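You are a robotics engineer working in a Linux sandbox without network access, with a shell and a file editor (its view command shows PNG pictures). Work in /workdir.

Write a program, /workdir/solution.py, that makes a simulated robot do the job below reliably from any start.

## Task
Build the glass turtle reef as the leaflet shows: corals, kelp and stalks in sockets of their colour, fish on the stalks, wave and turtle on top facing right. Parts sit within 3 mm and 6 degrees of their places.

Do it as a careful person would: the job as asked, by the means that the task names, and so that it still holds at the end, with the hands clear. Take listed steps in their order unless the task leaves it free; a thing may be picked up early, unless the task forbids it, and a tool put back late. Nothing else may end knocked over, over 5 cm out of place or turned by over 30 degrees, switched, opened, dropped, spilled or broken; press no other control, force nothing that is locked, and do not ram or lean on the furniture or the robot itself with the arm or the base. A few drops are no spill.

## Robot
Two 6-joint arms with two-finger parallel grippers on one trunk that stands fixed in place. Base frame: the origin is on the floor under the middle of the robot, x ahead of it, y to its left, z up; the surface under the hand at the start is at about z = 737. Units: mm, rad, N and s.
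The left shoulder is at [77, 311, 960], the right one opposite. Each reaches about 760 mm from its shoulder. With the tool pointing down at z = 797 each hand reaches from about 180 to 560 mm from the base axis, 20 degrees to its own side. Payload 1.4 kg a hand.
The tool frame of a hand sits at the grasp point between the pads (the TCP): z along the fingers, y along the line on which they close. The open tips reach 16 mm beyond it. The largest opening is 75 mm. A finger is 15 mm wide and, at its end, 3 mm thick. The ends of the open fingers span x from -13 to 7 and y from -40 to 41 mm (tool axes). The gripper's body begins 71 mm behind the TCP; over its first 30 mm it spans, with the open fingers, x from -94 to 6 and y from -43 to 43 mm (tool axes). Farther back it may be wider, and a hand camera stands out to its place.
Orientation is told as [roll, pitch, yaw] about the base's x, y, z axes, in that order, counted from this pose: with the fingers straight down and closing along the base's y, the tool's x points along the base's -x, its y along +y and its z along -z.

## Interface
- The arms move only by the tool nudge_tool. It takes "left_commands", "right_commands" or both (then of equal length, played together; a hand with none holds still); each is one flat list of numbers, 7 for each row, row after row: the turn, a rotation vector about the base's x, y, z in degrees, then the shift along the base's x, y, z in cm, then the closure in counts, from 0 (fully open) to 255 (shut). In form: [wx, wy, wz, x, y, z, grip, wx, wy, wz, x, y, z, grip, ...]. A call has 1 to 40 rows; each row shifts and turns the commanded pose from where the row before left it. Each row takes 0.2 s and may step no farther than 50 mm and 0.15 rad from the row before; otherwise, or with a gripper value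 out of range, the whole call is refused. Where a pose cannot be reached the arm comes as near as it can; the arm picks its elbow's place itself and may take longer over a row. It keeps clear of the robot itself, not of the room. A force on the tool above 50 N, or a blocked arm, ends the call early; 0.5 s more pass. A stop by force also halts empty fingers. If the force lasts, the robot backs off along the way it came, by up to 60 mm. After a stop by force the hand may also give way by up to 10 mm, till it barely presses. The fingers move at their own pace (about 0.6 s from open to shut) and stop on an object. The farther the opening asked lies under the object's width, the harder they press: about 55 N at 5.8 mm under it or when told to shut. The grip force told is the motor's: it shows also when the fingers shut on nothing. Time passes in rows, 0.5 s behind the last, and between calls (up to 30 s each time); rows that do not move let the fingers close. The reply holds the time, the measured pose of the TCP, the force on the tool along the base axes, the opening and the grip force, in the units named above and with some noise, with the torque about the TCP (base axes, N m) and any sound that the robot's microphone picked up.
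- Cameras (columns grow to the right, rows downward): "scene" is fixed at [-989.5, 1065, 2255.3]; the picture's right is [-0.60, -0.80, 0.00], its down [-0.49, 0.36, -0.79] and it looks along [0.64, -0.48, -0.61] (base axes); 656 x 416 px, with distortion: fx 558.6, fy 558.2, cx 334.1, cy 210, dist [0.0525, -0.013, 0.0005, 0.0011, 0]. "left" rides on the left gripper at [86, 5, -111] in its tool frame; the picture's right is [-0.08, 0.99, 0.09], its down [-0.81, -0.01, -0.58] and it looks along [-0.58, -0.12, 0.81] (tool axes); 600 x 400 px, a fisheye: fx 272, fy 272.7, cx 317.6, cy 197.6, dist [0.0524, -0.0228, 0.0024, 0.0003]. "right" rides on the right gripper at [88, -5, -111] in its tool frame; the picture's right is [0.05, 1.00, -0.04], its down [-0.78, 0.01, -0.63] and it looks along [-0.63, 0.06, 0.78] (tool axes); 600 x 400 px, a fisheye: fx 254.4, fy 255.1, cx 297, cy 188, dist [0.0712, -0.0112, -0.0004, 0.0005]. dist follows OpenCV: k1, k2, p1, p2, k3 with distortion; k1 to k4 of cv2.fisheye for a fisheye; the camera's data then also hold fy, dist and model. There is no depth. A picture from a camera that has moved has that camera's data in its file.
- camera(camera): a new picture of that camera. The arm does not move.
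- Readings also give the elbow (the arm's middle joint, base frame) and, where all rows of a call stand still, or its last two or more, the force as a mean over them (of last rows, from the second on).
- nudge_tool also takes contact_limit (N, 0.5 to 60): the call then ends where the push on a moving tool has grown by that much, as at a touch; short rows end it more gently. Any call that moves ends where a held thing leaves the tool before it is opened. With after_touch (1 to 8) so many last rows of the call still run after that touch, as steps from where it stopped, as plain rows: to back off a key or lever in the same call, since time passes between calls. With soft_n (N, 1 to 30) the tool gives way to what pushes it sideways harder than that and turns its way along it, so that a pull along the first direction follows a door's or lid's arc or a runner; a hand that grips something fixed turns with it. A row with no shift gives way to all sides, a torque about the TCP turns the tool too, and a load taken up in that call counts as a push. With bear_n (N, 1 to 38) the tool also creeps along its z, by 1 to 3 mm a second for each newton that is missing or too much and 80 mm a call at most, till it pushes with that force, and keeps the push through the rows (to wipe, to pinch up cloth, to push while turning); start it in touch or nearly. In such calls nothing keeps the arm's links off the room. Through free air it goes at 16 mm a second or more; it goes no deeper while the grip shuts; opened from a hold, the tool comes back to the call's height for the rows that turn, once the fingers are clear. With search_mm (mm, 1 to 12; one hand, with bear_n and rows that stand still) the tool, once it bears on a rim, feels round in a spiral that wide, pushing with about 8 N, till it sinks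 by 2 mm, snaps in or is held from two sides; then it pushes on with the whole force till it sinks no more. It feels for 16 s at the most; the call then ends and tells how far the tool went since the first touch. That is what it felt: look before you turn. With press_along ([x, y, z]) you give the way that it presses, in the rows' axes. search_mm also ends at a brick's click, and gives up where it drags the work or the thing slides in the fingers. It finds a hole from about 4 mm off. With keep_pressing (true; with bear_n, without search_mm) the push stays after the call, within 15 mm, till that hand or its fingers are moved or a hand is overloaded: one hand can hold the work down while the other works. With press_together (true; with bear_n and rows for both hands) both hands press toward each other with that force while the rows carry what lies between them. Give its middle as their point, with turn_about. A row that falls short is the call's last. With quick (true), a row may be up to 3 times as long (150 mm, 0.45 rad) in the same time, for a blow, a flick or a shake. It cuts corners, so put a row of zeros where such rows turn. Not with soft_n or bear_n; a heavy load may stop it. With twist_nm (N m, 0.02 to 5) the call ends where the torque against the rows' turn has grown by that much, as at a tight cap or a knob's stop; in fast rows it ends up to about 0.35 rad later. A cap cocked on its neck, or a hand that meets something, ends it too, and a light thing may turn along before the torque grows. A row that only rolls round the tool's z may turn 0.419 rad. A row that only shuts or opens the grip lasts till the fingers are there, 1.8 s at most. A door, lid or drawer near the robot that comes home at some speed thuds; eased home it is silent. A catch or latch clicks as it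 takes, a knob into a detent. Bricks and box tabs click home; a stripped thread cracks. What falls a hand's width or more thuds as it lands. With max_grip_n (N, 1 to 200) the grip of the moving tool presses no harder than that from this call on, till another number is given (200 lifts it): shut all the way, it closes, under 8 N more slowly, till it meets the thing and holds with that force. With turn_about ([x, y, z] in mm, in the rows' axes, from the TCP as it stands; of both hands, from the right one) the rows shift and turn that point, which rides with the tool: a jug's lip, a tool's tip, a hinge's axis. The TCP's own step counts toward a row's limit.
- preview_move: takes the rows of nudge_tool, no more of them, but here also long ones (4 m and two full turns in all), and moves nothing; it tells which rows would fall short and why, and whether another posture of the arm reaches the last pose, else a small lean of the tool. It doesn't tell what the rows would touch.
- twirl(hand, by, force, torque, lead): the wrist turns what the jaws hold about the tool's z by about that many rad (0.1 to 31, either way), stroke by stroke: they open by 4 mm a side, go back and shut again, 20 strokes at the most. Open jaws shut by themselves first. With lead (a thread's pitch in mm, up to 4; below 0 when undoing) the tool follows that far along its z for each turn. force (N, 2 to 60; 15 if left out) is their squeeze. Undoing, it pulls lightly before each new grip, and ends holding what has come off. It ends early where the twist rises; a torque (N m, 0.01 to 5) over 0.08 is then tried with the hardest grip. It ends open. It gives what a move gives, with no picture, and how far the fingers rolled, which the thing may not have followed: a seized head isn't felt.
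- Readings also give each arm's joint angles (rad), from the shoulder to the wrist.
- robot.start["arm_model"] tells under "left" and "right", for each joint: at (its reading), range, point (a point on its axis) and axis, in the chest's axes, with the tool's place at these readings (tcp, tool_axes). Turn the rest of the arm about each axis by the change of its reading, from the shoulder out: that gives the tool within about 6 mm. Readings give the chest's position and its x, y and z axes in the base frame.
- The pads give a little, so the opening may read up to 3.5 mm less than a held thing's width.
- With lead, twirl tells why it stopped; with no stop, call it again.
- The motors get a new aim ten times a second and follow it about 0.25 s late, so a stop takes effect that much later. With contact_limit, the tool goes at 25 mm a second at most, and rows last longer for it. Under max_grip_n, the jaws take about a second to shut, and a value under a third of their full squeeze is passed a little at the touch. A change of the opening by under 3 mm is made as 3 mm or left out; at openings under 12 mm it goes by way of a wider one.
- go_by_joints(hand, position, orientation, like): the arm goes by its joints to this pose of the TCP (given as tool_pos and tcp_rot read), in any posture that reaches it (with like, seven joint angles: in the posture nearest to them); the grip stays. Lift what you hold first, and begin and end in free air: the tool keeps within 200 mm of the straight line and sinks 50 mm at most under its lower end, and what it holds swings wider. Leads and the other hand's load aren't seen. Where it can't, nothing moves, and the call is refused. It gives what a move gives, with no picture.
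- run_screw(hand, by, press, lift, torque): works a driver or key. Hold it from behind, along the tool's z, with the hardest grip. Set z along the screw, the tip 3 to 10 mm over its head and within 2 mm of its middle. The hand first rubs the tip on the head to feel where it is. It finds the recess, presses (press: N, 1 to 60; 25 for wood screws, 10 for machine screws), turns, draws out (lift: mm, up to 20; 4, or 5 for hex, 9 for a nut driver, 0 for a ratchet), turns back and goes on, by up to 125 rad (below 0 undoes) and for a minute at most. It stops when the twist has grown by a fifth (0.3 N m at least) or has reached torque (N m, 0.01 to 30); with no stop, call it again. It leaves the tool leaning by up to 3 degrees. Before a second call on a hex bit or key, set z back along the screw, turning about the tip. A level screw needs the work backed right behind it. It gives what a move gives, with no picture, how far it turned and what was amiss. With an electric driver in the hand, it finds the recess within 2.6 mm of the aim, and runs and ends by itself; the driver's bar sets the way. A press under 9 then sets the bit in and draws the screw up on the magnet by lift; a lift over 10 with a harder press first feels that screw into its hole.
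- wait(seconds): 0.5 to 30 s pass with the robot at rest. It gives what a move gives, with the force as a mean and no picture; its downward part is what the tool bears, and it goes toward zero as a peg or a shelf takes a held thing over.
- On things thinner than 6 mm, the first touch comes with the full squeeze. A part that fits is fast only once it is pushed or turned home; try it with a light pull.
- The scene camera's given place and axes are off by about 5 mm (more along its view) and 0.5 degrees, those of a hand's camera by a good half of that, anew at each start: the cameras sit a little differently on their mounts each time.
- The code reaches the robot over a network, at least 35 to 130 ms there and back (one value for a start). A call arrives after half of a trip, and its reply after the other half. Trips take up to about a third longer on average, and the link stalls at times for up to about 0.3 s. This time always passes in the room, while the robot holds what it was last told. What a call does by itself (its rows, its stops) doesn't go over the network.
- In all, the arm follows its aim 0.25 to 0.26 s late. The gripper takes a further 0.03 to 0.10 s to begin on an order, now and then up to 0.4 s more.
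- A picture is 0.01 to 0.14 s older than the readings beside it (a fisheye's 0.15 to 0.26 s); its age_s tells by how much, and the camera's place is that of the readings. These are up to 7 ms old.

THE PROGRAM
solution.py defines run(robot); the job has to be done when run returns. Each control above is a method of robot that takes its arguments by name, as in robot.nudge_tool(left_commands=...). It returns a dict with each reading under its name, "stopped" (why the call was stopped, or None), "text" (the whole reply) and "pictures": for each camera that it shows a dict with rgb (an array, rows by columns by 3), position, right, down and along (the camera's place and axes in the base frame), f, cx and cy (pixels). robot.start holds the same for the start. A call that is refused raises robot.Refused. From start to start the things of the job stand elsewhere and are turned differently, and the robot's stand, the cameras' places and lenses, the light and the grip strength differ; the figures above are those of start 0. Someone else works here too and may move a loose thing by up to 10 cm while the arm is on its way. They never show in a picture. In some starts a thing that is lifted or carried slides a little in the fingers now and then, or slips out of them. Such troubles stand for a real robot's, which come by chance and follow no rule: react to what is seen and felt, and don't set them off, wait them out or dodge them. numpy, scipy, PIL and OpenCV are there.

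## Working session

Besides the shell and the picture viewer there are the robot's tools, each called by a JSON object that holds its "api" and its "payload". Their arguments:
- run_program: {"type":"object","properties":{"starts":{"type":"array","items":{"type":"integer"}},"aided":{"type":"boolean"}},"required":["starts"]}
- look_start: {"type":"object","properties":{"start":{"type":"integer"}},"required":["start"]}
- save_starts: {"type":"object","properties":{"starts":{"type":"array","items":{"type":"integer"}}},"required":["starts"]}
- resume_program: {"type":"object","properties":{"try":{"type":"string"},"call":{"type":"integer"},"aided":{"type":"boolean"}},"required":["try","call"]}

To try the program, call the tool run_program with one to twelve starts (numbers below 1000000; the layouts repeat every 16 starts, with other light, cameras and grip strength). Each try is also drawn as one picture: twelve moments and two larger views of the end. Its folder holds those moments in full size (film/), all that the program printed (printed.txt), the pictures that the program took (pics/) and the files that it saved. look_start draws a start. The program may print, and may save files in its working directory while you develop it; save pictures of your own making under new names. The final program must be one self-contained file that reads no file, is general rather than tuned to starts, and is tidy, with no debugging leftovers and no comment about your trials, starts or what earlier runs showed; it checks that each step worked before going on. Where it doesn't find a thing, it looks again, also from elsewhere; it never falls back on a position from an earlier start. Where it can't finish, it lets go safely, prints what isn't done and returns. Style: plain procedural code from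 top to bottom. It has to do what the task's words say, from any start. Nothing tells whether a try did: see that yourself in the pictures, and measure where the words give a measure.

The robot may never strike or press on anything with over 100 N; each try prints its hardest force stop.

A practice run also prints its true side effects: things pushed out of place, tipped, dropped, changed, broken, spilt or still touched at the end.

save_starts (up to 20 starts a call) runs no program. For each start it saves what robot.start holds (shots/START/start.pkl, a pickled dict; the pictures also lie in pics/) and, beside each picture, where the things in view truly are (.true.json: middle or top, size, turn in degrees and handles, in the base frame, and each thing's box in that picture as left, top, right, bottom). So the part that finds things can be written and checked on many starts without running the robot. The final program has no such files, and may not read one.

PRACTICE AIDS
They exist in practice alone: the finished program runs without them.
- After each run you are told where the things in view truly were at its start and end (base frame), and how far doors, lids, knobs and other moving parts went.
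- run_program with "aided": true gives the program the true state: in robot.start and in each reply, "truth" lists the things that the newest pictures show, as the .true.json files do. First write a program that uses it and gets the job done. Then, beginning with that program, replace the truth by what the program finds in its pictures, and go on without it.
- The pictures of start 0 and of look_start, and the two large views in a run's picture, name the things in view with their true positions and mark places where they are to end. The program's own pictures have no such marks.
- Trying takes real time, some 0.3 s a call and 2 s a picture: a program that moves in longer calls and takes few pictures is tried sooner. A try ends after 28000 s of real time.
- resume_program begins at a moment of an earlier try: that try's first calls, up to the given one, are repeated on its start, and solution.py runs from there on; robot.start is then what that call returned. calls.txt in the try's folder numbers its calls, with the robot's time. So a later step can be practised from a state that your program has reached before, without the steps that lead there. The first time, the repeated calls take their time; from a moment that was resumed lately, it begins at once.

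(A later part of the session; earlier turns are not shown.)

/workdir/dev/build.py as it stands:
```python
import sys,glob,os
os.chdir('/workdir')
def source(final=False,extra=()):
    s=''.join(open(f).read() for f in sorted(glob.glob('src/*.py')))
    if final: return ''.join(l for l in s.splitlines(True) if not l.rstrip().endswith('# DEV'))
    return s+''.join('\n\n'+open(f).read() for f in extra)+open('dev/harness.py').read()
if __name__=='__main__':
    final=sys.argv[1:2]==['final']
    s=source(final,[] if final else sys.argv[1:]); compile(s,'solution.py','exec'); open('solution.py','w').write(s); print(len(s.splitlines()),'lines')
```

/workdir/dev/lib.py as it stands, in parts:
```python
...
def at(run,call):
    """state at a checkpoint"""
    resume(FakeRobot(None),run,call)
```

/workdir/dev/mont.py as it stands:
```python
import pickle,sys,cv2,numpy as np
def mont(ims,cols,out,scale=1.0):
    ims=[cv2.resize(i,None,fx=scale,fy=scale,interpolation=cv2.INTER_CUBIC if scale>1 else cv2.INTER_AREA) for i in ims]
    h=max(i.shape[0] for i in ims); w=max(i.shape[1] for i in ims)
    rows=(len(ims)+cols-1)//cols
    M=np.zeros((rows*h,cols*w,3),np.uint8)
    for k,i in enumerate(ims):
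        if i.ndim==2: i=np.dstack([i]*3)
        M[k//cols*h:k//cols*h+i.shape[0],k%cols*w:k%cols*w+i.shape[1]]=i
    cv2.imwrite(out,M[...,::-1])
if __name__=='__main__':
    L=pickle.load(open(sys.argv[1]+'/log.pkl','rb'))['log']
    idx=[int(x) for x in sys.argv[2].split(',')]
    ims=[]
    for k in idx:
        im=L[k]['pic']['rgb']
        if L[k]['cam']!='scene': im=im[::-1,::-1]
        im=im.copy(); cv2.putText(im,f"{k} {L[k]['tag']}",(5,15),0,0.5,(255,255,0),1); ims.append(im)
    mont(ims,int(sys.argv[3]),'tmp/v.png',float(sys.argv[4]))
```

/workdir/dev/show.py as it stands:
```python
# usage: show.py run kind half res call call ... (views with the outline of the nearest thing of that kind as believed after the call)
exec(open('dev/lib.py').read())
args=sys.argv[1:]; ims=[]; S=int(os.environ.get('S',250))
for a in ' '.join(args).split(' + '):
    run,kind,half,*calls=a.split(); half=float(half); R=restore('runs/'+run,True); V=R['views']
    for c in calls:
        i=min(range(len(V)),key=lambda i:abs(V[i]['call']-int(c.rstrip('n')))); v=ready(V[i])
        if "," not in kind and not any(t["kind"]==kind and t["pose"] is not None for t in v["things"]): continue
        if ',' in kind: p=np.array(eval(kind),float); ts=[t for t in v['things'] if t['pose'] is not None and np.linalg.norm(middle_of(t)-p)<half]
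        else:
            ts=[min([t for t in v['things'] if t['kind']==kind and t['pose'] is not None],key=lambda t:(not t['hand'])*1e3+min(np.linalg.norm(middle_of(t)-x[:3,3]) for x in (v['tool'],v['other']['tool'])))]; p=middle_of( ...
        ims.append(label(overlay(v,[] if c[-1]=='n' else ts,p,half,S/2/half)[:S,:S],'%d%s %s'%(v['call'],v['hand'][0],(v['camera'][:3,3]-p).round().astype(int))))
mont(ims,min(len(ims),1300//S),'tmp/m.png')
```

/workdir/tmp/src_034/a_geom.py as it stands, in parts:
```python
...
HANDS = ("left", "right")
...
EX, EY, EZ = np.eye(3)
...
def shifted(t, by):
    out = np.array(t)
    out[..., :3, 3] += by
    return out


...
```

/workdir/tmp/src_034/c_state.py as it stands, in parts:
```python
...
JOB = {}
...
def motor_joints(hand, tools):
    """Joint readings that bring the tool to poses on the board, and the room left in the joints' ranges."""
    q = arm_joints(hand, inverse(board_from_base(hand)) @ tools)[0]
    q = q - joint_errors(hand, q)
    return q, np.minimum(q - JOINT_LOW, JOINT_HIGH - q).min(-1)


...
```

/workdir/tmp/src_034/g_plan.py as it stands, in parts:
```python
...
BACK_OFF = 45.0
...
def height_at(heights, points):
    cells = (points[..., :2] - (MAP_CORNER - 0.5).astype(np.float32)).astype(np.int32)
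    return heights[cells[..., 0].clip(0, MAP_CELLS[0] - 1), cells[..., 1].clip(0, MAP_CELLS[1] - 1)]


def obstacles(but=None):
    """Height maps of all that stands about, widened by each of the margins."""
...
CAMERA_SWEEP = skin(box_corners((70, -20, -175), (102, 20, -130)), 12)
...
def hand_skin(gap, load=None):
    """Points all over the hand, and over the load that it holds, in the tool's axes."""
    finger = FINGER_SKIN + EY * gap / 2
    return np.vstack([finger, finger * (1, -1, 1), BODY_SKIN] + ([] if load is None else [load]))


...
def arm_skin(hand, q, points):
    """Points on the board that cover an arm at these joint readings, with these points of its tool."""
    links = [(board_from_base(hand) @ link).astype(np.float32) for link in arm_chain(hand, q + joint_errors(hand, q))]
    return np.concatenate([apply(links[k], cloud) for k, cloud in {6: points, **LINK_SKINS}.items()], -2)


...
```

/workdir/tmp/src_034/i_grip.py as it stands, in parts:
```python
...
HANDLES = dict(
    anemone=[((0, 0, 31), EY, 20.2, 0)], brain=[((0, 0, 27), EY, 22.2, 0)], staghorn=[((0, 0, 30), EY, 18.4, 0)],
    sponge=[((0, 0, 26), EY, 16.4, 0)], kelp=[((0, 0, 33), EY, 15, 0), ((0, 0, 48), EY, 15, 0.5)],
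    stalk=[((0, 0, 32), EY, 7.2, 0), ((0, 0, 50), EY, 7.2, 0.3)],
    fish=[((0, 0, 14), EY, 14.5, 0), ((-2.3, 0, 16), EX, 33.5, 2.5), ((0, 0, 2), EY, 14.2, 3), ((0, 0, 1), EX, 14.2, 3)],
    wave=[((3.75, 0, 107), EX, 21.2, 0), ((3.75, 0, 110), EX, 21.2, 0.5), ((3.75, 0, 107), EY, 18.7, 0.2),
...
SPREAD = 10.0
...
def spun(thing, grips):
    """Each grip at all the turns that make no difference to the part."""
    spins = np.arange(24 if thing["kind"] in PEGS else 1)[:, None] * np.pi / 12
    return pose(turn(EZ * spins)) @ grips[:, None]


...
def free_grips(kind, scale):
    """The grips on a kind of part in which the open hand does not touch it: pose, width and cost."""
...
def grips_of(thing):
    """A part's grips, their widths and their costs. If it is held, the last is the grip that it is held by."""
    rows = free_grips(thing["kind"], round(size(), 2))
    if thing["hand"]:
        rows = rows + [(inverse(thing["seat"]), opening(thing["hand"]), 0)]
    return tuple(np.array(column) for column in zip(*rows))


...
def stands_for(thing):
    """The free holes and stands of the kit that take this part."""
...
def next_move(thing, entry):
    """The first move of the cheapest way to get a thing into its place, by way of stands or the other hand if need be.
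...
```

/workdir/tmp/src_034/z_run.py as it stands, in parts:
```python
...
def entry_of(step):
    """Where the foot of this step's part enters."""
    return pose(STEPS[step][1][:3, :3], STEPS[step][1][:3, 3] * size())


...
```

```bash
cd /workdir && cat dev/lib.py dev/harness.py dev/res; ls runs/034_start198 runs/034_start198/ck | head -80
```

```text
import sys,glob,pickle,cv2,json,os,numpy as np
sys.path.insert(0,'/workdir/dev'); os.chdir('/workdir')
from mont import mont
import build
exec(build.source(False,[]).replace('_run = run','_run = globals().get("run")'),globals())
note=lambda *a:0
def load(run):
    """views of a run with their rgb"""
    if not os.path.isdir(str(run)): run=sorted(glob.glob(f'runs/*_start{run}/rec.pkl'))[-1][:-8]
    R=pickle.load(open(run+'/rec.pkl','rb'))
    f=[x for x in sorted(glob.glob(run+'/pics/*.png'),key=lambda s:int(os.path.basename(s).split('_')[0])) if '/000_' not in x]
    cams=[i for i,c in enumerate(R['calls']) if c[0]=='camera']
    for v in R['views']:
        v['file']=f[cams.index(v['n']-1)]
    return R
def label(im,t):
    im=np.ascontiguousarray(im); cv2.putText(im,str(t),(3,12),0,0.45,(255,255,0),1); return im
def plane(v,origin,ex,ey,half,res):
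    """picture of the plane origin+ex*u+ey*w (u right, w up), true mm"""
    hx,hy=(half,half) if np.isscalar(half) else half
    u,w=np.meshgrid(np.arange(-hx,hx,1/res),np.arange(hy,-hy,-1/res))
    P=np.asarray(origin,float)+u[...,None]*np.asarray(ex,float)+w[...,None]*np.asarray(ey,float)
    px=project(v,apply(inverse(v['camera']),P)).astype(np.float32)
    return cv2.remap(v.get('show',v['rgb']),px,None,cv2.INTER_CUBIC)
def top(v,origin,half,res): return plane(v,origin,(0,-1,0),(1,0,0),half,res)
def facing(v,p):
    d=unit(np.asarray(p,float)-v['camera'][:3,3]); ex=unit(np.cross(d,EZ)); return ex,np.cross(ex,d)
def crop(v,p,half,res): return plane(v,p,*facing(v,p),half,res)
def grid(im,res,step=10):
    im=im.copy(); h,w=im.shape[:2]
    for k in range(-40,41):
        for j in range(-40,41):
            cv2.circle(im,(int(w/2+k*step*res),int(h/2+j*step*res)),2 if k==j==0 else 1,(255,0,0) if k*j==0 else (255,255,0),-1)
    return im
def sight(v):
    rows, columns = np.indices(v["rgb"].shape[:2])
    hidden = (np.hypot(columns - v["cx"], rows - v["cy"]) > 1.1 * v["f"]).astype(np.uint8)
    hulls = hand_hulls(v['gap']) + [box_corners((-80, -36, -150), (-8, 36, -80))]
    return 1 - cv2.dilate(paint(hidden, v, [apply(inverse(v['seat']), hull) for hull in hulls]), np.ones((3, 3)))
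NAME={'brain coral':'brain','anemone':'anemone','tube sponge':'sponge','fish stalk':'stalk','staghorn coral':'staghorn','kelp frond':'kelp','little fish':'fish'}
def truth(start):
    """true things of a layout in board mm: (kind, middle, size, yaw)"""
    k=start%16; k=21 if k==5 else k
    x,y,a,s=json.load(open('dev/boards.json'))[str(k)]
    T={}
    for f in glob.glob(f'shots/{k}/pics/*.true.json'):
        d=json.load(open(f)); d=d['things'] if isinstance(d,dict) else d
        for t in d:
            if t['name'] in NAME: T[tuple(t['centre'])]=t
    z0=np.median([t['centre'][2] for t in T.values() if t['name']=='tube sponge'])-27.7*s
    return [(NAME[t['name']],turn(-EZ*a)@(np.array(t['centre'])-(x,y,z0)),t) for t in T.values()],s
class FakeRobot:
    def __init__(s,start): s.start=start
def ready(v):
    if 'rgb' in v: return v
    v['rgb']=cv2.imread(v['file'])[...,::-1].copy()
    v['image']=v['rgb'].astype(np.float32); v['sight']=sight(v)*past_platform(v)
    v.setdefault('other',dict(tool=pose(None,(0,0,3000)),gap=0)); balance(v)
    v['show']=np.clip(v['image'],0,255).astype(np.uint8); return v
def restore(run,keep=False):
    """state as at the end of a run; the survey's views are ready and rescaled to the final size"""
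    R=load(run); V=R['views']
    if R.get('parent'): V=load('runs/'+R['parent'])['views']
    begin(FakeRobot(R['start'])); JOB['fit']=R['fit']; JOB['things']=[]
    for v in V[:14]:
        v['camera'][:3,3]*=size()/v['size']; ready(v)
    if keep: learn_colours([v for v in V[:12] if v['located']]); JOB['things']=R['things']
    return R
def overlay(v,things,p,half,res,colour=(255,255,255)):
    im=crop(v,p,half,res); ex,ey=facing(v,p); c=v['camera'][:3,3]; d=unit(np.asarray(p)-c); h,w=im.shape[:2]
    for t in things:
        if t['pose'] is None: continue
        old=[q['weight'] for q in SHAPES[t['kind']]]
        for q in SHAPES[t['kind']]: q['weight']=1
        P=apply(t['pose'],outline(v,t,t['pose'])[:,:3])-c
        for q,o in zip(SHAPES[t['kind']],old): q['weight']=o
        P=P*(((p-c)@d)/(P@d))[:,None]+c-p
        for q in P: cv2.circle(im,(int((w/2+q@ex*res)*4),int((h/2-q@ey*res)*4)),3,colour,-1,shift=2)
    if things and os.environ.get('E'):
        P=EDGES[:,:3]*size()-c; P=P*(((p-c)@d)/(P@d))[:,None]+c-p
        for q in P[abs(P).max(1)<500]: cv2.circle(im,(int((w/2+q@ex*res)*4),int((h/2-q@ey*res)*4)),3,(0,255,0),-1,shift=2)
    return im
def best_views(V,p,n,r=15):
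    sc=[sample(v['sight'].astype(np.float32),project(v,apply(inverse(v['camera']),np.array(p)+box_corners((-r,-r,-r),(r,r,r))))).mean()**3/np.linalg.norm(v['camera'][:3,3]-p) for v in V]
    return np.argsort(sc)[::-1][:n]
COUNT=dict(anemone=2,brain=2,staghorn=3,sponge=3,stalk=3,kelp=2,fish=3,wave=1,turtle=1)
PAINT=dict(red=(255,0,0),orange=(255,140,0),yellow=(255,255,0),green=(0,200,0),teal=(0,220,220),purple=(150,50,255),pink=(255,130,200),glass=(60,100,255))
def classes(v):
    im=cv2.GaussianBlur(v['image'],(0,0),.7)
    return dict(v,show=np.clip(sum(likeness(im,c)[...,None]*np.array(p) for c,p in PAINT.items()),0,255).astype(np.uint8))
def at(run,call):
    """state at a checkpoint"""
    resume(FakeRobot(None),run,call)


# ---- development harness (never in the final file)
import pickle as _pickle, time as _time, traceback as _tb, os as _os
np.set_printoptions(precision=2, suppress=True, linewidth=250, legacy="1.25")
_REC = dict(calls=[], views=[], t0=_time.time(), base=0)
def note(*a):
    print("[%d]" % (len(_REC["calls"]) + _REC["base"]), *a, file=_REC.get("out"))
def keep_view(v):
    _REC["views"].append(dict({k: x for k, x in v.items() if not (isinstance(x, np.ndarray) and x.size > 1000) and k != "masks"}, n=len(_REC["calls"]), call=len(_REC["calls"]) + _REC["base"], seat=camera_seat(v["hand"]), board=board_from_base(), things=[dict(t) for t in JOB["things"]]))
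def checkpoint():
    if "out" not in _REC: return
    _os.makedirs("ck", exist_ok=True)
    _pickle.dump(({k: v for k, v in JOB.items() if k not in ("robot", "reading")}, {h: {k: v for k, v in a.items() if k not in ("lens", "rays")} for h, a in ARM.items()}, {k: v for k, v in JOB["reading"].items() if k != "pictures"}), open("ck/%d.pkl" % (len(_REC["calls"]) + _REC["base"]), "wb"))
def resume(robot, run, call):
    class S: start = _pickle.load(open("/workdir/runs/%s/rec.pkl" % run, "rb"))["start"]
    begin(S); job, arm, reading = _pickle.load(open("/workdir/runs/%s/ck/%d.pkl" % (run, call), "rb"))
    JOB["wood_saturation"] = 0.5; JOB.update(job, robot=robot, reading=reading); _REC.update(base=call, start=S.start, parent=_pickle.load(open("/workdir/runs/%s/rec.pkl" % run, "rb")).get("parent") or run)
    for h in HANDS: ARM[h].update(arm[h])
def extra_text(r):
    skip = ("left_", "right_", "chest", "time_s", "stopped", "text", "truth", "pictures", "left joints allow", "right joints allow", "stops so far")
    return {k: v for k, v in r.items() if not k.startswith(skip)} or ""
class _Rec:
    def __init__(s, robot): s.r = robot; s.start = robot.start; s.Refused = robot.Refused
    def __getattr__(s, name):
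        def call(**kw):
            if _time.time() - _REC["t0"] > globals().get("_LIMIT", 1e9): raise TimeoutError()
            t = _time.time()
            try: r = getattr(s.r, name)(**kw)
            except s.Refused as e:
                _REC["calls"].append((name, kw, str(e))); note("REFUSED", e); raise
            c = dict(r, real=_time.time() - t); c["pictures"] = {k: {a: b for a, b in p.items() if a != "rgb"} for k, p in r["pictures"].items()}
            _REC["calls"].append((name, kw, c))
            return r
        return call
_run = run
def run(robot):
    _REC["out"] = open("notes.txt", "w", buffering=1); _REC["t0"] = _time.time()
    try: _run(_Rec(robot))
    except TimeoutError: note("CUT by my own time limit")
    except Exception:
        note(_tb.format_exc()); raise
    finally:
        note("real %.0f s cpu %.0f s" % (_time.time() - _REC["t0"], _time.process_time()))
        _pickle.dump(dict(start=_REC.get("start", robot.start), parent=_REC.get("parent"), calls=_REC["calls"], views=_REC["views"], fit=JOB.get("fit"), things=JOB.get("things")), open("rec.pkl", "wb"))
#!/bin/bash
# dev/res RUN CALL ['python line run after the state is loaded']
cat > /workdir/tmp/x_res.py <<F
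_LIMIT=${LIM:-1500}
def run(robot):
    resume(robot, "$1", $2)
    $3
    for _ in range(SETBACKS):
        while steps_left() and build_in(steps_left()[0]):
            pass
        if not steps_left() and check_reef():
            break
    for hand in HANDS:
        set_down(hand)
        park(hand)
    note("END", steps_left())
F
cd /workdir && python3 dev/build.py dev/x_tip.py tmp/x_res.py
runs/034_start198:
calls.txt
ck
film
film.png
notes.txt
pics
printed.txt
rec.pkl
solution.py

runs/034_start198/ck:
104.pkl
124.pkl
141.pkl
153.pkl
187.pkl
196.pkl
216.pkl
226.pkl
239.pkl
302.pkl
314.pkl
32.pkl
375.pkl
387.pkl
399.pkl
41.pkl
412.pkl
432.pkl
441.pkl
450.pkl
459.pkl
469.pkl
478.pkl
488.pkl
497.pkl
506.pkl
516.pkl
525.pkl
535.pkl
545.pkl
555.pkl
564.pkl
573.pkl
582.pkl
591.pkl
600.pkl
609.pkl
618.pkl
628.pkl
69.pkl
78.pkl
```

```bash
cd /workdir && cat src/e_find.py src/h_survey.py
```

```text
# ---------------------------------------------------------------- finding the parts
# A thing is a dict: its kind, its pose on the board (None while that is not known) and whether it is built in.

LEAST_SHARE = dict(dict.fromkeys(SHAPES, 0.3), wave=0.38)


def ramp(value, width):
    return np.clip(0.5 + value / width, 0, 1)


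def balance(view):
    """Takes the light's strength and the camera's colour cast out of a picture, by the surfaces that it has shown."""
    history, free, light = ARM[view["hand"]]["colours"], free_sight(view), [1.0]
    for name, xs, ys, z in (("mat", range(-175, -85, 12), range(0, 281, 16), 0),
                            ("sand", range(-20, 31, 5), (50, 60, 70), BASE_TOP),
                            ("wood", (-45, -33, -21, 21, 33, 45), range(160, 275, 12), RACK_TOP)):
        spots = np.array([(x, y * side, z) for x in xs for y in ys for side in (-1, 1)]) * size()
        pixels = project(view, apply(inverse(view["camera"]), spots))
        pixels = pixels[sample(free, pixels) > 0.99]
        if len(pixels) > 25 and view["located"]:
            history[name].append(np.median(sample(view["image"], pixels), 0) + 0.1)
            light.append(history[name][-1].sum() / np.median(history[name], 0).sum())
    seen = {}
    for name in history:
        colours = np.array(history[name] or [COLOURS[name]])
        seen[name] = np.median(colours / colours[:, 1:2], 0) * np.median(colours[:, 1])
    gain = np.divide(COLOURS["mat"], seen["mat"])
    gain *= np.sqrt(sum(COLOURS["sand"]) / (gain @ seen["sand"])) / np.clip(np.median(light), 0.7, 1.4)
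    red, green, blue = gain * seen["wood"]
    tint = WOOD_HUE / 60 - (green - blue) / max(red - blue, 20)
    view["image"] = np.maximum(view["image"] @ np.float32(gain[:, None] * [[1, tint, 0], [0, 1, 0], [0, -tint, 1]]), 0)


def hue_gap(a, b):
    return (a - b + 180) % 360 - 180


def blueness(image):
    return np.log(image + 12) @ np.float32((-1, 0.3, 0.7))


def likeness(image, colour):
    """How well, from 0 to 1, pixels have a part's colour."""
    hue, saturation, value = np.moveaxis(cv2.cvtColor(image, cv2.COLOR_RGB2HSV), -1, 0)
    if colour == "white":
        return ramp(0.33 - saturation, 0.06) * ramp(value - 55, 20)
    if colour == "glass":
        return ramp(blueness(image) - 0.065, 0.07) * ramp(42 - abs(hue - 212), 12)
    middle, usual, half, least = JOB["hues"][colour]
    if colour == "yellow":
        unlike_wood = hue - WOOD_HUE + 55 * (saturation - JOB["wood_saturation"]) - 7
        margin = np.min([unlike_wood, hue + 1 - (JOB["hues"]["orange"][0] + middle) / 2, middle + half - hue], 0)
    else:
        unlike_wood = abs(hue_gap(hue, WOOD_HUE)) + 60 * np.maximum(saturation - 0.65, 0)
        margin = np.minimum(half, unlike_wood) - abs(hue_gap(hue, middle))
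    return ramp(margin, 4) * ramp(saturation - least * usual, 0.15) * ramp(saturation * value - 18, 12)


def shade_at(views, spot):
    """The hue and the saturation that the pictures show at a spot."""
    shades = [np.float32([COLOURS["wood"]])]
    for view in views:
        pixels = project(view, apply(inverse(view["camera"]), spot * size() + 2.5 * BALL))
        shades.append(sample(view["image"], pixels)[sample(view["sight"], pixels) > 0])
    hue, saturation, _ = cv2.cvtColor(np.vstack(shades)[None], cv2.COLOR_RGB2HSV)[0].T
    return np.median(hue_gap(hue, 0)), np.median(saturation)


def learn_colours(views):
    """The warm colours lie close to the wood's and differ from kit to kit: takes them from the parts themselves."""
    JOB["wood_saturation"] = float(np.median([shade_at(views, spot + 33 * EX)[1] for spot in RACK_ENTRIES[:12]]))
    for colour, spots in (("pink", RACK_ENTRIES + 5 * EZ), ("orange", RACK_ENTRIES + 4 * EZ),
                          ("yellow", RACK_ENTRIES + 15 * EZ), ("red", FISH_STANDS + 15 * EZ)):
        seen = np.array([shade_at(views, spot) for spot in spots])
        gain = (np.minimum(np.linalg.norm((seen - (WOOD_HUE, 0.52)) / (3, 0.1), axis=1), 3)
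                - np.linalg.norm((seen - HUES[colour][:2]) / (HUES[colour][2] / 2, 0.15), axis=1))
        if gain.max() > 0:
            JOB["hues"][colour] = (*seen[(gain > 0) & (gain >= np.sort(gain)[-2])].mean(0), *HUES[colour][2:])
    note("hues", "%.2f" % JOB["wood_saturation"], {colour: (round(h), round(s, 2)) for colour, (h, s, _, _) in JOB["hues"].items()})  # DEV


def hulls_of(thing, place=None):
    return [apply(thing["pose"] if place is None else place, piece["hull"] * size()) for piece in SHAPES[thing["kind"]]]


def known_things(but=None):
    return [thing for thing in JOB["things"] if thing["pose"] is not None and thing is not but]


def free_sight(view, thing=None, place=None):
    """The pixels in which neither a hand nor another part hides a thing at this place, or the board."""
    back, other = inverse(view["camera"]), view["other"]
    hulls = [apply(back @ other["tool"], hull) for hull in hand_hulls(other["gap"]) + WRIST_HULLS]
    behind = np.linalg.norm(middle_of(thing, back @ place)) if thing else np.inf
    for near in known_things(thing):
        if np.linalg.norm(apply(back, middle_of(near))) < behind or thing and colour_of(near) == colour_of(thing):
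            hulls += hulls_of(near, back @ near["pose"])
    if thing:
        hulls += [apply(back, (drum((11, BASE_TOP)) + np.r_[socket, 0]) * size())
                  for socket, colour in zip(SOCKETS, RINGS) if colour == colour_of(thing)]
    hidden = cv2.dilate(paint(np.zeros_like(view["sight"]), view, hulls), np.ones((3, 3)))
    if not thing or np.vstack(hulls_of(thing, inverse(board_from_base()) @ place))[:, 0].min() < PLATFORM_LIP[0] - 12:
        hidden |= ~past_platform(view, PLATFORM_LIP)
    return (view["sight"] * (1 - hidden)).astype(np.float32)


def colour_of(thing):
    return SHAPES[thing["kind"]][0]["colour"]


def middle_of(thing, place=None):
    return apply(thing["pose"] if place is None else place, CORES[thing["kind"]].mean(0) * size())


def outline(view, thing, place):
    """Points of a thing that lie on its rim in this picture, with the rim's normals and the points' weights."""
    local, rows = inverse(view["camera"]) @ place, []
    for piece in SHAPES[thing["kind"]]:
        pixels = project(view, apply(local, piece["hull"] * size())).astype(np.float32)
        ring = cv2.convexHull(pixels, returnPoints=False)[:, 0]
        ring = np.r_[ring, ring[0]]
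        sides = np.diff(pixels[ring], axis=0)
        way = np.r_[0, np.linalg.norm(sides, axis=1).cumsum()]
        spots = np.arange(0.7, way[-1], 2.0)
        points = np.column_stack([np.interp(spots, way, c) for c in piece["hull"][ring].T * size()])
        normals = unit(sides)[np.searchsorted(way, spots) - 1, ::-1] * (1, -1)
        rows.append(np.c_[points, normals, np.full(len(spots), piece["weight"])])
    rows = np.vstack(rows)
    body = paint(np.zeros(view["sight"].shape, np.float32), view, hulls_of(thing, local))
    rim = sample(body, project(view, apply(local, rows[:, :3])) + 2 * rows[:, 3:5]) < 0.3
    return rows[rim & (rows[:, 5] > 0)]


def creases(view, place):
    """The same for the edges of the wave's saddle that face the camera."""
    local, points = inverse(view["camera"]) @ place, CREASES[:, :3] * size()
    toward = unit(inverse(local)[:3, 3] - points)
    along = unit(project(view, apply(local, points + 0.1 * CREASES[:, 3:6])) - project(view, apply(local, points)))
    facing = np.maximum((toward * CREASES[:, 6:9]).sum(1), (toward * CREASES[:, 9:]).sum(1)) > 0.2
    return np.c_[points, along[:, ::-1] * (1, -1), np.ones(len(points))][facing]


def edge_odds(view, rows, colour, place, free, reach):
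    """Along the normal of each rim point, in half pixels: the odds that the rim lies there, or nan where it is hidden."""
    pixels, normals = project(view, apply(inverse(view["camera"]) @ place, rows[:, :3])), rows[:, 3:5]
    grid = pixels[:, None] + normals[:, None] * np.arange(-reach - 2, reach + 2.01, 0.5)[:, None]
    if not len(rows):
        return np.zeros((0, 4 * reach + 1))
    profile = sum(sample(view["image"], grid + normals[:, None, ::-1] * (k, -k)) for k in (-1, 0, 1)) / 3
    slope = np.linalg.norm(profile[:, 2:-6] - profile[:, 6:-2], axis=2)
    if colour == "glass":
        tint = ndimage.uniform_filter1d(np.tanh((blueness(profile) - 0.05) / 0.1), 5, axis=1)
        sharp = slope / (slope + 0.15 * ndimage.uniform_filter1d(profile.mean(2) + 12, 13, axis=1)[:, 4:-4])
        odds = np.exp(5.5 * sharp + 0.7 * tint[:, :-8] - 2.2 * tint[:, 7:-1] - 5.2)
    else:
        inside = likeness(profile, colour)
        deeper = ndimage.maximum_filter1d(inside, 5, axis=1)
        odds = slope / 4 * ((inside[:, :-8] + inside[:, 8:] if colour == "white" else deeper[:, :-8] - inside[:, 8:]) > 0.3)
    visible = sample(free, grid) > 0.99
    summit = ndimage.maximum_filter1d(slope >= ndimage.maximum_filter1d(slope, 3, axis=1, mode="constant", cval=1e9), 3, axis=1)
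    return np.where(visible[:, :-8] & visible[:, 8:], odds * summit, np.nan)


def rim_odds(view, thing, place, free, reach):
    """The points on a thing's rim in a picture, and the odds along their normals."""
    parts = [(outline(view, thing, place), colour_of(thing))]
    if thing["kind"] == "wave":
        parts.append((creases(view, place), "white"))
    rows = np.vstack([rows for rows, _ in parts])
    odds = np.vstack([edge_odds(view, rows, colour, place, free, reach) for rows, colour in parts])
    points = apply(place, rows[:, :3])
    bare = points[:, 2] > height_at(fixed_heights(), points) - 2
    return rows[bare], odds[bare]


def find_rim(view, thing, place, free, reach):
    """The rim points that show, each with the pixel where its edge is seen, and the weight of all in sight."""
    rows, odds = rim_odds(view, thing, place, free, reach)
    expected = np.isfinite(odds[:, 2 * reach])
    odds = np.nan_to_num(odds)
    score = odds * np.exp(-np.linspace(-1, 1, odds.shape[1]) ** 2)
    offset = 0.5 * peak(odds, score.argmax(1)) - reach
    seen = project(view, apply(inverse(view["camera"]) @ place, rows[:, :3])) + rows[:, 3:5] * offset[:, None]
    return np.c_[rows, seen][expected & (score.max(1) > 1)], rows[expected, 5].sum()


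def slide_rim(thing, place, views, frees, guess, doubt, reach):
    """Of many poses round this one, that in which the most of the rim lies on edges."""
    gains, slopes = [], []
    for view, free in zip(views, frees):
        rows, odds = rim_odds(view, thing, place, free, reach)
        points, chance = apply(place, rows[:, :3]), np.nan_to_num(odds)
        chance = ndimage.maximum_filter1d(chance / (chance.max(1, keepdims=True) + 1), 3, axis=1)
        gain = ndimage.gaussian_filter1d(np.where(np.isnan(odds), 0, chance - 0.15), 1 + reach / 12, axis=1)
        gains.append(np.pad(gain, ((0, 0), (1, 1))) * rows[:, 5:])
        slope = edge_misses(view, view["camera"], points, 0, rows[:, 3:5])[1]
        slopes.append(np.c_[np.cross(points - place[:3, 3], slope), slope])
    gains, slopes, hold = np.vstack(gains), np.vstack(slopes), np.linalg.inv(doubt)
    random, middle, scatter = np.random.default_rng(0), np.zeros(6), doubt * (reach / 10) ** 2
    for count in (4000, 1000, 500, 500):
        steps = np.r_[random.multivariate_normal(middle, scatter, count, method="cholesky"), np.zeros((1, 6))]
        cells = np.clip(2 * (steps @ slopes.T + reach) + 1.5, 0, 4 * reach + 2).astype(int)
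        off = steps + difference(place, guess)
        costs = 1.5 * np.sqrt((off @ hold * off).sum(1)) - gains[np.arange(len(gains)), cells].sum(1)
        best = steps[np.argsort(costs)[:30]]
        middle, scatter = best[0], np.cov(best.T) + 0.05 * scatter
    return nudged(place, middle)


def doubt_about(place, pivot, spreads):
    """The covariance of a pose that may have turned about a pivot and shifted, by so much in the pivot's axes."""
    slopes = block_diag(pivot[:3, :3], pivot[:3, :3]) * spreads
    slopes[3:, :3] = np.cross(slopes[:3, :3].T, place[:3, 3] - pivot[:3, 3]).T
    return slopes @ slopes.T


def fit_thing(thing, guess, views, doubt):
    """Lays a thing's outline on the pictures. Gives the pose, its covariance and the share of the rim that fits."""
    place, swell = guess, 0.0
    hold = np.linalg.inv(block_diag(doubt, 0.3 ** 2))
    frees = [free_sight(view, thing, guess) for view in views]
    for reach in (22, 10):
        place = slide_rim(thing, place, views, frees, guess, doubt, reach)
    for reach in (4, 3, 2):
        rims = [find_rim(view, thing, place, free, reach) for view, free in zip(views, frees)]
        for _ in range(4):
            firmness, pull, fitting = hold.copy(), hold @ np.r_[difference(place, guess), swell], 0
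            for view, (rows, _) in zip(views, rims):
                points = apply(place, rows[:, :3])
                miss, slope = edge_misses(view, view["camera"], points, rows[:, 6:], rows[:, 3:5])
                slopes, miss = np.c_[np.cross(points - place[:3, 3], slope), slope, np.ones(len(miss))], miss + swell
                weight = rows[:, 5] / (1 + (miss / (0.6 * reach)) ** 2) ** 2 / (0.5 * reach) ** 2
                firmness += slopes.T @ (slopes * weight[:, None])
                pull += slopes.T @ (weight * miss)
                fitting += rows[abs(miss) < 1.3, 5].sum()
            step = -np.linalg.solve(firmness, pull)
            place, swell = nudged(place, step), swell + step[6]
    return place, np.linalg.inv(firmness)[:6, :6], fitting / (sum(expected for _, expected in rims) + 3)


def evidence(view, colour, free, blur):
    """A map that is 1 where a colour shows, -1 where it does not, and 0 where that is hidden, dark or blurred."""
    image = cv2.GaussianBlur(view["image"], (0, 0), 0.7)
    seen = likeness(image, colour)
    unseen = (1 - cv2.dilate(seen, np.ones((3, 3)))) * ramp(image.max(2) - 45, 20)
    return cv2.GaussianBlur((seen - unseen) * free, (0, 0), blur)


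def support(views, maps, points):
    """What the pictures together say for these points having the colour; a no counts more, a far picture less."""
    total = 0
    for view, seen in zip(views, maps):
        local = apply(inverse(view["camera"]).astype(np.float32), points)
        value = sample(seen, project(view, local)) / np.maximum((local ** 2).sum(-1) / 330 ** 2, 1)
        total = total + np.where(value < 0, 1.5 * value, value)
    return total


def presence(thing, views, poses):
    """For each pose, how well the pictures show the thing's colour in its place: 1 at best, 0 if they can't tell."""
    points = apply(poses, CORES[thing["kind"]] * size())
    frees = [free_sight(view, thing, poses[0]) for view in views]
    maps = [evidence(view, colour_of(thing), free, 1.0) for view, free in zip(views, frees)]
    bare = points[..., 2] > height_at(fixed_heights(), points) + 1
    return (support(views, maps, points) * bare).mean(1) / ((support(views, frees, points) * bare).mean(1) + 0.1)


def at_rest(thing, place):
    """The pose that a thing seen in this pose must have: home in its hole, or a peg with its foot down and its y level."""
    foot, up = place[:3, 3], place[:3, 2]
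    if thing["kind"] == "stalk" and up[2] < 0:
        foot, up = foot + up * STALK_LENGTH * size(), -up
    holes = dict(dict.fromkeys(PEGS, np.r_[RACK_ENTRIES, SOCKET_ENTRIES]), wave=(MOUND_SLOT, WAVE_STAND))
    for hole in holes.get(thing["kind"], ()):
        home = (hole - EZ * DEPTHS[thing["kind"]]) * size()
        if up[2] > 0.9 and np.linalg.norm(foot + 22 * (up - EZ) - home) < 4.5:
            return pose(None if thing["kind"] in PEGS else turn(EZ * np.copysign(np.pi / 2, place[1, 0])), home)
    if thing["kind"] not in PEGS:
        return place
    level = unit(np.cross(EZ, up + 1e-6 * EX))
    return pose(np.c_[np.cross(level, up), level, up] if up[2] < 0.95 else turn(level * np.arccos(min(up[2], 1))), foot)


def in_hole(thing):
    foot = thing["pose"][:3, 3]
    return thing["pose"][2, 2] > 0.95 and foot[2] < height_at(fixed_heights(), foot) - 6


def on_stalk(thing):
    return (thing["kind"] == "fish" and not thing["hand"] and thing["pose"][2, 2] > 0.9
            and abs(thing["pose"][2, 3] / size() - STALK_TOP + DEPTHS["fish"]) < 3)


def fit_on_stalk(fish, views):
    """Fits a fish that sits loosely on a loose stalk. It rests either level or tipped toward its tail."""
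    socket = min(SOCKETS * size(), key=lambda socket: np.linalg.norm(socket - fish["pose"][:2, 3]))
    axes, fits = turn(EZ * np.arctan2(fish["pose"][1, 0], fish["pose"][0, 0])), []
    foot, top = (pose(axes, np.r_[socket, z * size()]) for z in (STALK_PIVOT, STALK_TOP))
    guesses = [top @ pose(turn(-EY * tip), -8 * tip * EX) @ pose(None, -EZ * DEPTHS["fish"] * size()) for tip in (0, 0.135)]
    for guess in guesses if len(views) > 1 else [fish["pose"]]:
        doubt = doubt_about(guess, foot, [0.015, 0.025, 0, 0.4, 0.4, 0.6]) + doubt_about(guess, top, [0.02, 0.03, 0.15, 0, 0, 0])
        fits.append(fit_thing(fish, guess, views, doubt))
    return fits[-int(np.mean([fit[0][2, 0] for fit in fits]) > 0.082)]


def confirm(thing, views):
    """Checks that a thing is still where it is believed to be, and corrects its pose.

    Gives the share of it that fits, or 0 if it is not there; it is then lost, unless a hand holds it.
    """
    before, loose = thing["pose"], [0.03, 0.03, 0.1, 1.5, 1.5, 1]
    if in_hole(thing):
        loose = [0.012, 0.012, 0.02, 0.3, 0.3, 0.5] if thing["kind"] == "wave" else [0.03, 0.03, 0.1, 0.3, 0.3, 1]
    for last in (False, True):
        if thing["kind"] in PEGS and in_hole(thing) and thing["kind"] != "stalk":
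            place, share = before, 0.5 + presence(thing, views, before[None])[0] / 2
        elif on_stalk(thing):
            place, _, share = fit_on_stalk(thing, views)
        else:
            place, _, share = fit_thing(thing, before, views, np.diag(loose) ** 2)
        note("CONFIRM", thing["kind"], len(views), "share %.2f" % share, difference(place, before) * [57, 57, 57, 1, 1, 1])  # DEV
        if share > LEAST_SHARE[thing["kind"]]:
            thing["pose"] = place
            if thing["hand"]:
                thing["seat"] = inverse(tool_now(thing["hand"])) @ place
            return share
        if not last:
            views = views + look_at(other_hand(views[0]["hand"]), middle_of(thing), 150, views, thing, 0.6)
    if not thing["hand"]:
        lose(thing)
    return 0


def lose(thing):
    if thing["pose"] is not None:
        thing.update(spot=middle_of(thing), pose=None, hand=None, goal=None)


def lay_on(core, blob, axes):
    """From each of many turns, the nearest pose in which a part's core and a cloud of points cover each other."""
    poses = pose(axes, blob.mean(0) - axes @ core.mean(0))
    for _ in range(10):
        local = apply(inverse(poses).astype(np.float32), blob)
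        squares = (local ** 2).sum(2)[..., None] - 2 * local @ core.T + (core ** 2).sum(1)
        a = np.concatenate([core[squares.argmin(2)], np.tile(core, (len(poses), 1, 1))], 1)
        b = np.concatenate([np.tile(blob, (len(poses), 1, 1)), blob[squares.argmin(1)]], 1)
        u, _, v = np.linalg.svd((b - b.mean(1, keepdims=True)).swapaxes(1, 2) @ a)
        u[..., 2] *= np.linalg.det(u @ v)[:, None]
        poses = pose(u @ v, b.mean(1) - (u @ v @ a.mean(1)[..., None])[..., 0])
    return poses


def in_the_open(ground, points):
    """Which points are above the ground, or in the gap under the robot's platform."""
    ahead, _, above = np.moveaxis(apply(inverse(board_from_base()), points) - PLATFORM_LIP, -1, 0)
    return points[..., 2] > np.where((ahead < 4) & (above < 2), TABLE_TOP, height_at(ground, points))


def search_thing(thing, views):
    """Looks for a thing anywhere on the table, lying any way. Gives its pose, or None, and the share that fits."""
    thing["pose"], random = None, JOB["random"]
    core, colour = (CORES[thing["kind"]] * size()).astype(np.float32), colour_of(thing)
    centre = pose(None, core.mean(0))
    core = core - core.mean(0)
    radius = np.linalg.norm(core, axis=1).max()
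    rings = [(drum((12.5, BASE_TOP)) + np.r_[place, 0]) * size() for place in SOCKETS]
    frees = [paint(free_sight(view), view, [apply(inverse(view["camera"]), ring) for ring in rings], 0) for view in views]
    maps = [evidence(view, colour, free, 0.6 + core.std() / 15) for view, free in zip(views, frees)]
    ground, pitch = fixed_heights(), 3.0 + radius // 45
    spots = np.moveaxis(np.mgrid[-320:125:pitch, -380:380:pitch, 3:1.7 * radius + 12:1.5 * pitch], 0, -1)
    floor = height_at(ground, spots)
    spots[..., 2] += floor
    votes = np.maximum(support(views, maps, spots) - 1, 0) * (floor < 50)
    for _ in range(3):
        mass = ndimage.gaussian_filter(votes, 0.5 * core.std() / pitch, mode="constant")
        close = np.linalg.norm(spots - spots.reshape(-1, 3)[mass.argmax()], axis=-1) < 1.7 * radius
        if (votes[close] > 0).sum() < 5:
            break
        blob = random.choice(spots[close], 80, p=np.float64(votes[close]) / np.float64(votes[close]).sum())
        votes[close] = 0
        faces = Rotation.create_group("O").as_matrix()
        resting = pose(np.vstack([turn(EZ * yaw) @ faces for yaw in np.arange(6) * np.pi / 12]), blob.mean(0))
        corners = apply(resting, np.vstack(hulls_of(thing, inverse(centre))))
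        resting[:, 2, 3] -= (corners[..., 2] - height_at(np.where(ground < 50, ground, TABLE_TOP), corners)).min(1)
        poses = np.r_[resting, lay_on(core, blob, Rotation.random(150, random).as_matrix())]
        for keep, stride in ((len(poses), 0.1), (80, 0.06), (40, 0.03)):
            poses, scores = poses[:keep], np.full(keep, -np.inf)
            for k in range(int(170 / np.sqrt(keep))):
                steps = random.normal(size=(keep, 6)) * np.r_[0.4, 0.4, 1, np.array([2, 2, 0.7]) * core.std()]
                tried = nudged(poses, (k > 0) * stride * steps)
                points = apply(tried.astype(np.float32), core)
                score = np.where(in_the_open(ground, points), support(views, maps, points), -2).mean(1)
                poses[score > scores], scores = tried[score > scores], np.maximum(score, scores)
            poses, scores = poses[np.argsort(-scores)], -np.sort(-scores)
        fits = []
        while len(poses) and len(fits) < (5 if any(fit[1] > 0.65 for fit in fits) else 10) and scores[0] > -1:
            place = poses[0] @ inverse(centre)
            place, _, share = fit_thing(thing, place, views, doubt_about(place, poses[0], [0.12] * 3 + [2.5] * 3))
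            points = apply(place @ centre, core)
            fits.append((place, share * in_the_open(ground, points + EZ * DEPTHS[thing["kind"]]).mean()))
            unlike = (poses[:, :3, :3] * poses[0, :3, :3]).sum((1, 2)) < 2.8
            note("   guess %.1f %.2f" % (scores[0], fits[-1][1]), fits[-1][0][:3, 2])  # DEV
            poses, scores = poses[unlike], scores[unlike]
        place, share = max(fits, key=lambda fit: fit[1], default=(None, 0))
        note("search", thing["kind"], blob.mean(0), "share %.2f" % share, *([] if place is None else [place[:3, 3], "up", place[:3, 2], "x", place[:3, 0]]))  # DEV
        if share > LEAST_SHARE[thing["kind"]]:
            return at_rest(thing, place), share
    return None, 0


def find_pegs(views):
    """Tells which peg stands in which hole of the racks."""
    pegs = [thing for thing in JOB["things"] if thing["kind"] in PEGS and thing["pose"] is None]
    if not pegs:
        return
    frees, scores = [free_sight(view) for view in views], {}
    for peg in pegs:
        if peg["kind"] not in scores:
            points = apply(rack_poses(peg["kind"]), CORES[peg["kind"]] * size())
            points = points[:, points[0, :, 2] > RACK_TOP * size() + 1]
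            maps = [evidence(view, colour_of(peg), free, 0.5) for view, free in zip(views, frees)]
            scores[peg["kind"]] = support(views, maps, points).mean(1) / (support(views, frees, points).mean(1) + 0.3)
    empty = [all(np.linalg.norm(thing["pose"][:2, 3] - hole * size()) > 8 for thing in known_things()) for hole in RACK_HOLES]
    gains = np.array([np.maximum(scores[peg["kind"]] + (0.3 if peg["spot"] is None else -0.2), 0) * empty for peg in pegs])
    for k, hole in zip(*linear_sum_assignment(gains, maximize=True)):
        note("peg", pegs[k]["kind"], hole, "%.2f" % scores[pegs[k]["kind"]][hole])  # DEV
        if gains[k, hole] > 0:
            pegs[k]["pose"] = rack_poses(pegs[k]["kind"])[hole]


# ---------------------------------------------------------------- the first look round


def find_board():
    """Raises both hands and looks from there until each has seen the board."""
    refit()
    for hand, side in zip(HANDS, (1, -1)):
        ARM[hand]["grip"] = counts(20)
        for _ in range(6):
            if joints_now(hand)[1] < -0.45:
                any(play(hand, [shifted(ARM[hand]["command"], (18, 0, rise))], 0) for rise in (30, 14, 5, 0))
        lookout = np.array([-0.3 * side, 0.15, 1.55, 1.1, 0, 0.1 * side])
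        play(hand, arm_chain(hand, joint_path(hand, [joints_now(hand), lookout]))[-1], 3)
    views = {}
    for change in ((0, 0, 0, 0, 0, 0), (0.2, 0.1, -0.2, 0, 0, 0.3), (-0.15, -0.1, 0, 0.2, 0, -0.3)):
        for hand, side in zip(HANDS, (1, -1)):
            if hand not in views or not views[hand]["located"]:
                goal = joints_now(hand) + np.array(change) * (side, 1, 1, 1, side, side)
                if any(change):
                    play(hand, arm_chain(hand, joint_path(hand, [joints_now(hand), goal]))[-1], 3)
                views[hand] = look(hand)
    return [view for view in views.values() if view["located"]]


def look_round(views):
    """Each hand looks at its rack and at the front of the mat from several sides."""
    for hand, side in zip(HANDS, (1, -1)):
        park(other_hand(hand))
        own = []
        for spot, gap in (((0, 200 * side, 20), 60), ((-40, 200 * side, 20), 25), ((0, 0, 20), 45),
                          ((-170, 80 + 40 * side, 20), 15), ((-170, 20 + 60 * side, 20), 35)):
            ARM[hand]["grip"] = counts(gap)
            own += look_at(hand, spot, 270, own[-1:])
        if own:
            seat_camera(hand, own)
        views += [view for view in own if view["located"]]
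    for view in views:
        view["camera"] = pose(view["camera"][:3, :3], view["camera"][:3, 3] * size() / view["size"])
    return views


def find_on_stand(thing, views):
    """The pose of a fish or the turtle if it sits on one of its stands or, once it was lost, on the reef; or None."""
    stands = dict(fish=FISH_STANDS + EZ * DEPTHS["fish"], turtle=[TURTLE_STAND]).get(thing["kind"], [])
    seats, doubt = [(stand, [-90]) for stand in stands], np.diag([0.01, 0.01, 0.3, 1, 1, 0.3]) ** 2
    if seats and thing["spot"] is not None:
        seats += [(entry[:3, 3], range(0, 360, 30)) for kind, entry in leaflet() if kind == thing["kind"]]
    for entry, yaws in seats:
        foot = (entry - EZ * DEPTHS[thing["kind"]]) * size()
        if all(np.linalg.norm(other["pose"][:3, 3] - foot) > 15 for other in known_things()):
            fits = (fit_thing(thing, pose(turn(EZ * np.radians(yaw)), foot), views, doubt) for yaw in yaws)
            place, _, share = max(fits, key=lambda fit: fit[2])
            note("home", thing["kind"], "%.2f" % share, place[:3, 3])  # DEV
            if share > 0.5:
                return place
    return None


def find_things(views):
    """Looks for each missing part where the kit keeps it, and else all over the table."""
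    find_pegs(views)
    for thing in JOB["things"][::-1]:
        if thing["pose"] is None:
            thing["pose"] = find_on_stand(thing, views)
        if thing["pose"] is None:
            thing.update(pose=search_thing(thing, views)[0], vague=True)


def inspect(thing):
    """Looks at a thing closely from three sides."""
    spot, views = middle_of(thing), []
    for hand in 3 * (nearer_hand(spot), other_hand(nearer_hand(spot))):
        if len(views) < 3:
            views += look_at(hand, spot, 170 if thing["kind"] in ("wave", "turtle") else 130, views, thing)
    thing["vague"] = False
    share = confirm(thing, views) if views else 0
    if 0 < share < 0.75 and not in_hole(thing):
        known = thing["pose"]
        place, its_share = search_thing(thing, views)
        thing["pose"] = place if its_share > share + 0.08 else known
    if share:
        thing["pose"] = at_rest(thing, thing["pose"])


def find_lost():
    """Looks again for every thing whose place is not known: where it was last seen, then all round."""
    for attempt in range(4):
        lost = [thing for thing in JOB["things"] if thing["pose"] is None]
        if not lost:
            break
        views = []
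        for hand in HANDS:
            if ARM[hand]["held"]:
                park(hand)
        if attempt == 0 and lost[0]["spot"] is not None:
            spot = np.r_[lost[0]["spot"][:2], 20]
            for hand in 2 * (nearer_hand(spot), other_hand(nearer_hand(spot))):
                views += look_at(hand, spot, 230, views, slope=1.1)
        find_things(views or look_round([]))
    return all(thing["pose"] is not None for thing in JOB["things"])
```

```bash
cd /workdir && export OMP_NUM_THREADS=1 && cat > dev/t_198.py <<'E'
exec(open('dev/lib.py').read())
at('034_start198',628)
th=[t for t in JOB['things'] if t['kind']=='brain' and t['goal'] is None][0]
print(th['pose'], JOB['fit'][:5])
for t in JOB['things']: print(t['kind'], t['pose'] is not None and t['pose'][:3,3], t['goal'])
g,w,o=grips_of(th); maps=obstacles(th)
tools=th['pose']@spun(th,g)
for hand in HANDS:
    q,room=motor_joints(hand,np.array([tools,shifted(tools,-BACK_OFF*tools[...,:3,2]),shifted(tools,EZ*30)]))
    q,room=q[0],room.min(0); some=room>0.01
    print(hand,some.sum(),some.size)
    cloud=arm_skin(hand,q[some],hand_skin(w[0]+SPREAD,CAMERA_SWEEP))
    pen=(height_at(maps[0],cloud)+0.8-cloud[...,2])
    k=pen.max(1).argsort()[:5]
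    for i in k: print('pen',pen[i].max(),'at',cloud[i][pen[i].argmax()],'tool z',tools[some][i][:3,2],'y',tools[some][i][:3,1])
E
python3 dev/t_198.py; S=300 python3 dev/show.py 034_start198 brain 60 622 624 626
```

```text
[[   0.12    0.75    0.64 -196.86]
 [  -0.14    0.66   -0.74  168.33]
 [  -0.98   -0.      0.19    6.22]
 [   0.      0.      0.      1.  ]] [ 409.11 -133.57  739.31   -0.18    0.98]
anemone [-47.57  47.79   6.88] 1
anemone [-47.29 -48.37   6.87] 0
brain [-196.86  168.33    6.22] None
brain [-55.3  -16.88   6.89] 2
staghorn [  64.82 -162.05    4.42] None
staghorn [ -64.82 -260.27    4.42] None
staghorn [ 64.82 162.05   4.42] None
sponge [-64.82 162.05   4.42] None
sponge [  0.   162.05   4.42] None
sponge [   0.   -211.16    4.42] None
stalk [   0.   -260.27    3.04] None
stalk [ -64.82 -162.05    3.04] None
stalk [   9.51 -143.37    0.47] None
kelp [-64.82 260.27   4.42] None
kelp [-64.82 211.16   4.42] None
fish [-133.99 -185.73    7.84] None
fish [-134.18  176.18    7.87] None
fish [-134.03  245.92    7.56] None
wave [-279.51   71.16   -1.7 ] None
turtle [-143.35  -69.53    6.91] None
left 39 600
pen 10.071215 at [-139.91  176.17   21.14] tool z [-0.45 -0.57 -0.69] y [ 0.62  0.36 -0.69]
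pen 10.085235 at [-197.58  140.15   15.2 ] tool z [-0.56 -0.02 -0.83] y [ 0.72  0.5  -0.49]
pen 10.697765 at [-197.25  139.38   14.9 ] tool z [-0.5  -0.13 -0.86] y [ 0.72  0.5  -0.49]
pen 10.905127 at [-196.86  138.6    14.7 ] tool z [-0.43 -0.25 -0.87] y [ 0.72  0.5  -0.49]
pen 11.013948 at [-196.4   137.83   14.59] tool z [-0.35 -0.35 -0.87] y [ 0.72  0.5  -0.49]
right 173 600
pen 9.448851 at [-197.76  140.96   15.53] tool z [-0.61  0.09 -0.79] y [ 0.72  0.5  -0.49]
pen 10.158733 at [-197.5   140.2    15.13] tool z [-0.56 -0.02 -0.83] y [ 0.72  0.5  -0.49]
pen 11.919369 at [-195.85  136.21   13.49] tool z [-0.61  0.09 -0.79] y [-0.72 -0.5   0.49]
pen 12.118317 at [-197.07  137.92   13.48] tool z [-0.68  0.31 -0.67] y [-0.72 -0.5   0.49]
pen 12.172607 at [-196.49  137.05   13.43] tool z [-0.65  0.2  -0.74] y [-0.72 -0.5   0.49]
```

View /workdir/tmp/m.png

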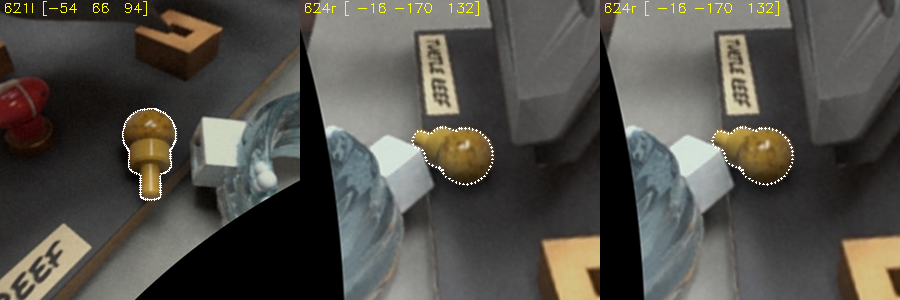

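```bash
cd /workdir && export OMP_NUM_THREADS=1 && cat > dev/t_198.py <<'E'
exec(open('dev/lib.py').read())
import time
at('034_start198',628)
th=[t for t in JOB['things'] if t['kind']=='brain' and t['goal'] is None][0]
for extra in ([((0,0,16),EY,16.8,4)],[((0,0,6),EY,7.6,4)]):
    HANDLES['brain']=HANDLES['brain'][:1]+extra; free_grips.cache_clear()
    t=time.time(); print(next_move(th,entry_of(3)),time.time()-t)
wave=JOB['things'][18]
print(stands_for(wave))
for s in stands_for(wave): print(next_move(wave,s))
print(next_move(wave,entry_of(18)))
E
python3 dev/t_198.py
```

```text
(inf, None) 0.40253734588623047
(inf, None) 0.20024776458740234
[array([[   0.  ,    1.  ,    0.  , -143.46],
       [  -1.  ,    0.  ,    0.  ,   78.83],
       [   0.  ,    0.  ,    1.  ,   18.57],
       [   0.  ,    0.  ,    0.  ,    1.  ]]), array([[   0.  ,   -1.  ,    0.  , -143.46],
       [   1.  ,    0.  ,    0.  ,   78.83],
       [   0.  ,    0.  ,    1.  ,   18.57],
       [   0.  ,    0.  ,    0.  ,    1.  ]])]
(20.897441381709122, {'hand': 'right', 'grip': array([[ -0.  ,   1.  ,   0.  ,   2.27],
       [  0.26,   0.  ,  -0.97,  14.34],
       [ -0.97,  -0.  ,  -0.26, 109.6 ],
       [  0.  ,   0.  ,   0.  ,   1.  ]]), 'width': 20.776})
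(18.852380208418236, {'hand': 'left', 'grip': array([[ -0.  ,   1.  ,   0.  ,   2.33],
       [  0.26,   0.  ,  -0.97,  14.03],
       [ -0.97,  -0.  ,  -0.26, 109.55],
       [  0.  ,   0.  ,   0.  ,   1.  ]]), 'width': 20.776})
(21.402696790799098, {'hand': 'left', 'grip': array([[ -0.  ,   1.  ,   0.  ,   2.33],
       [  0.26,   0.  ,  -0.97,  14.03],
       [ -0.97,  -0.  ,  -0.26, 109.55],
       [  0.  ,   0.  ,   0.  ,   1.  ]]), 'width': 20.776})
```

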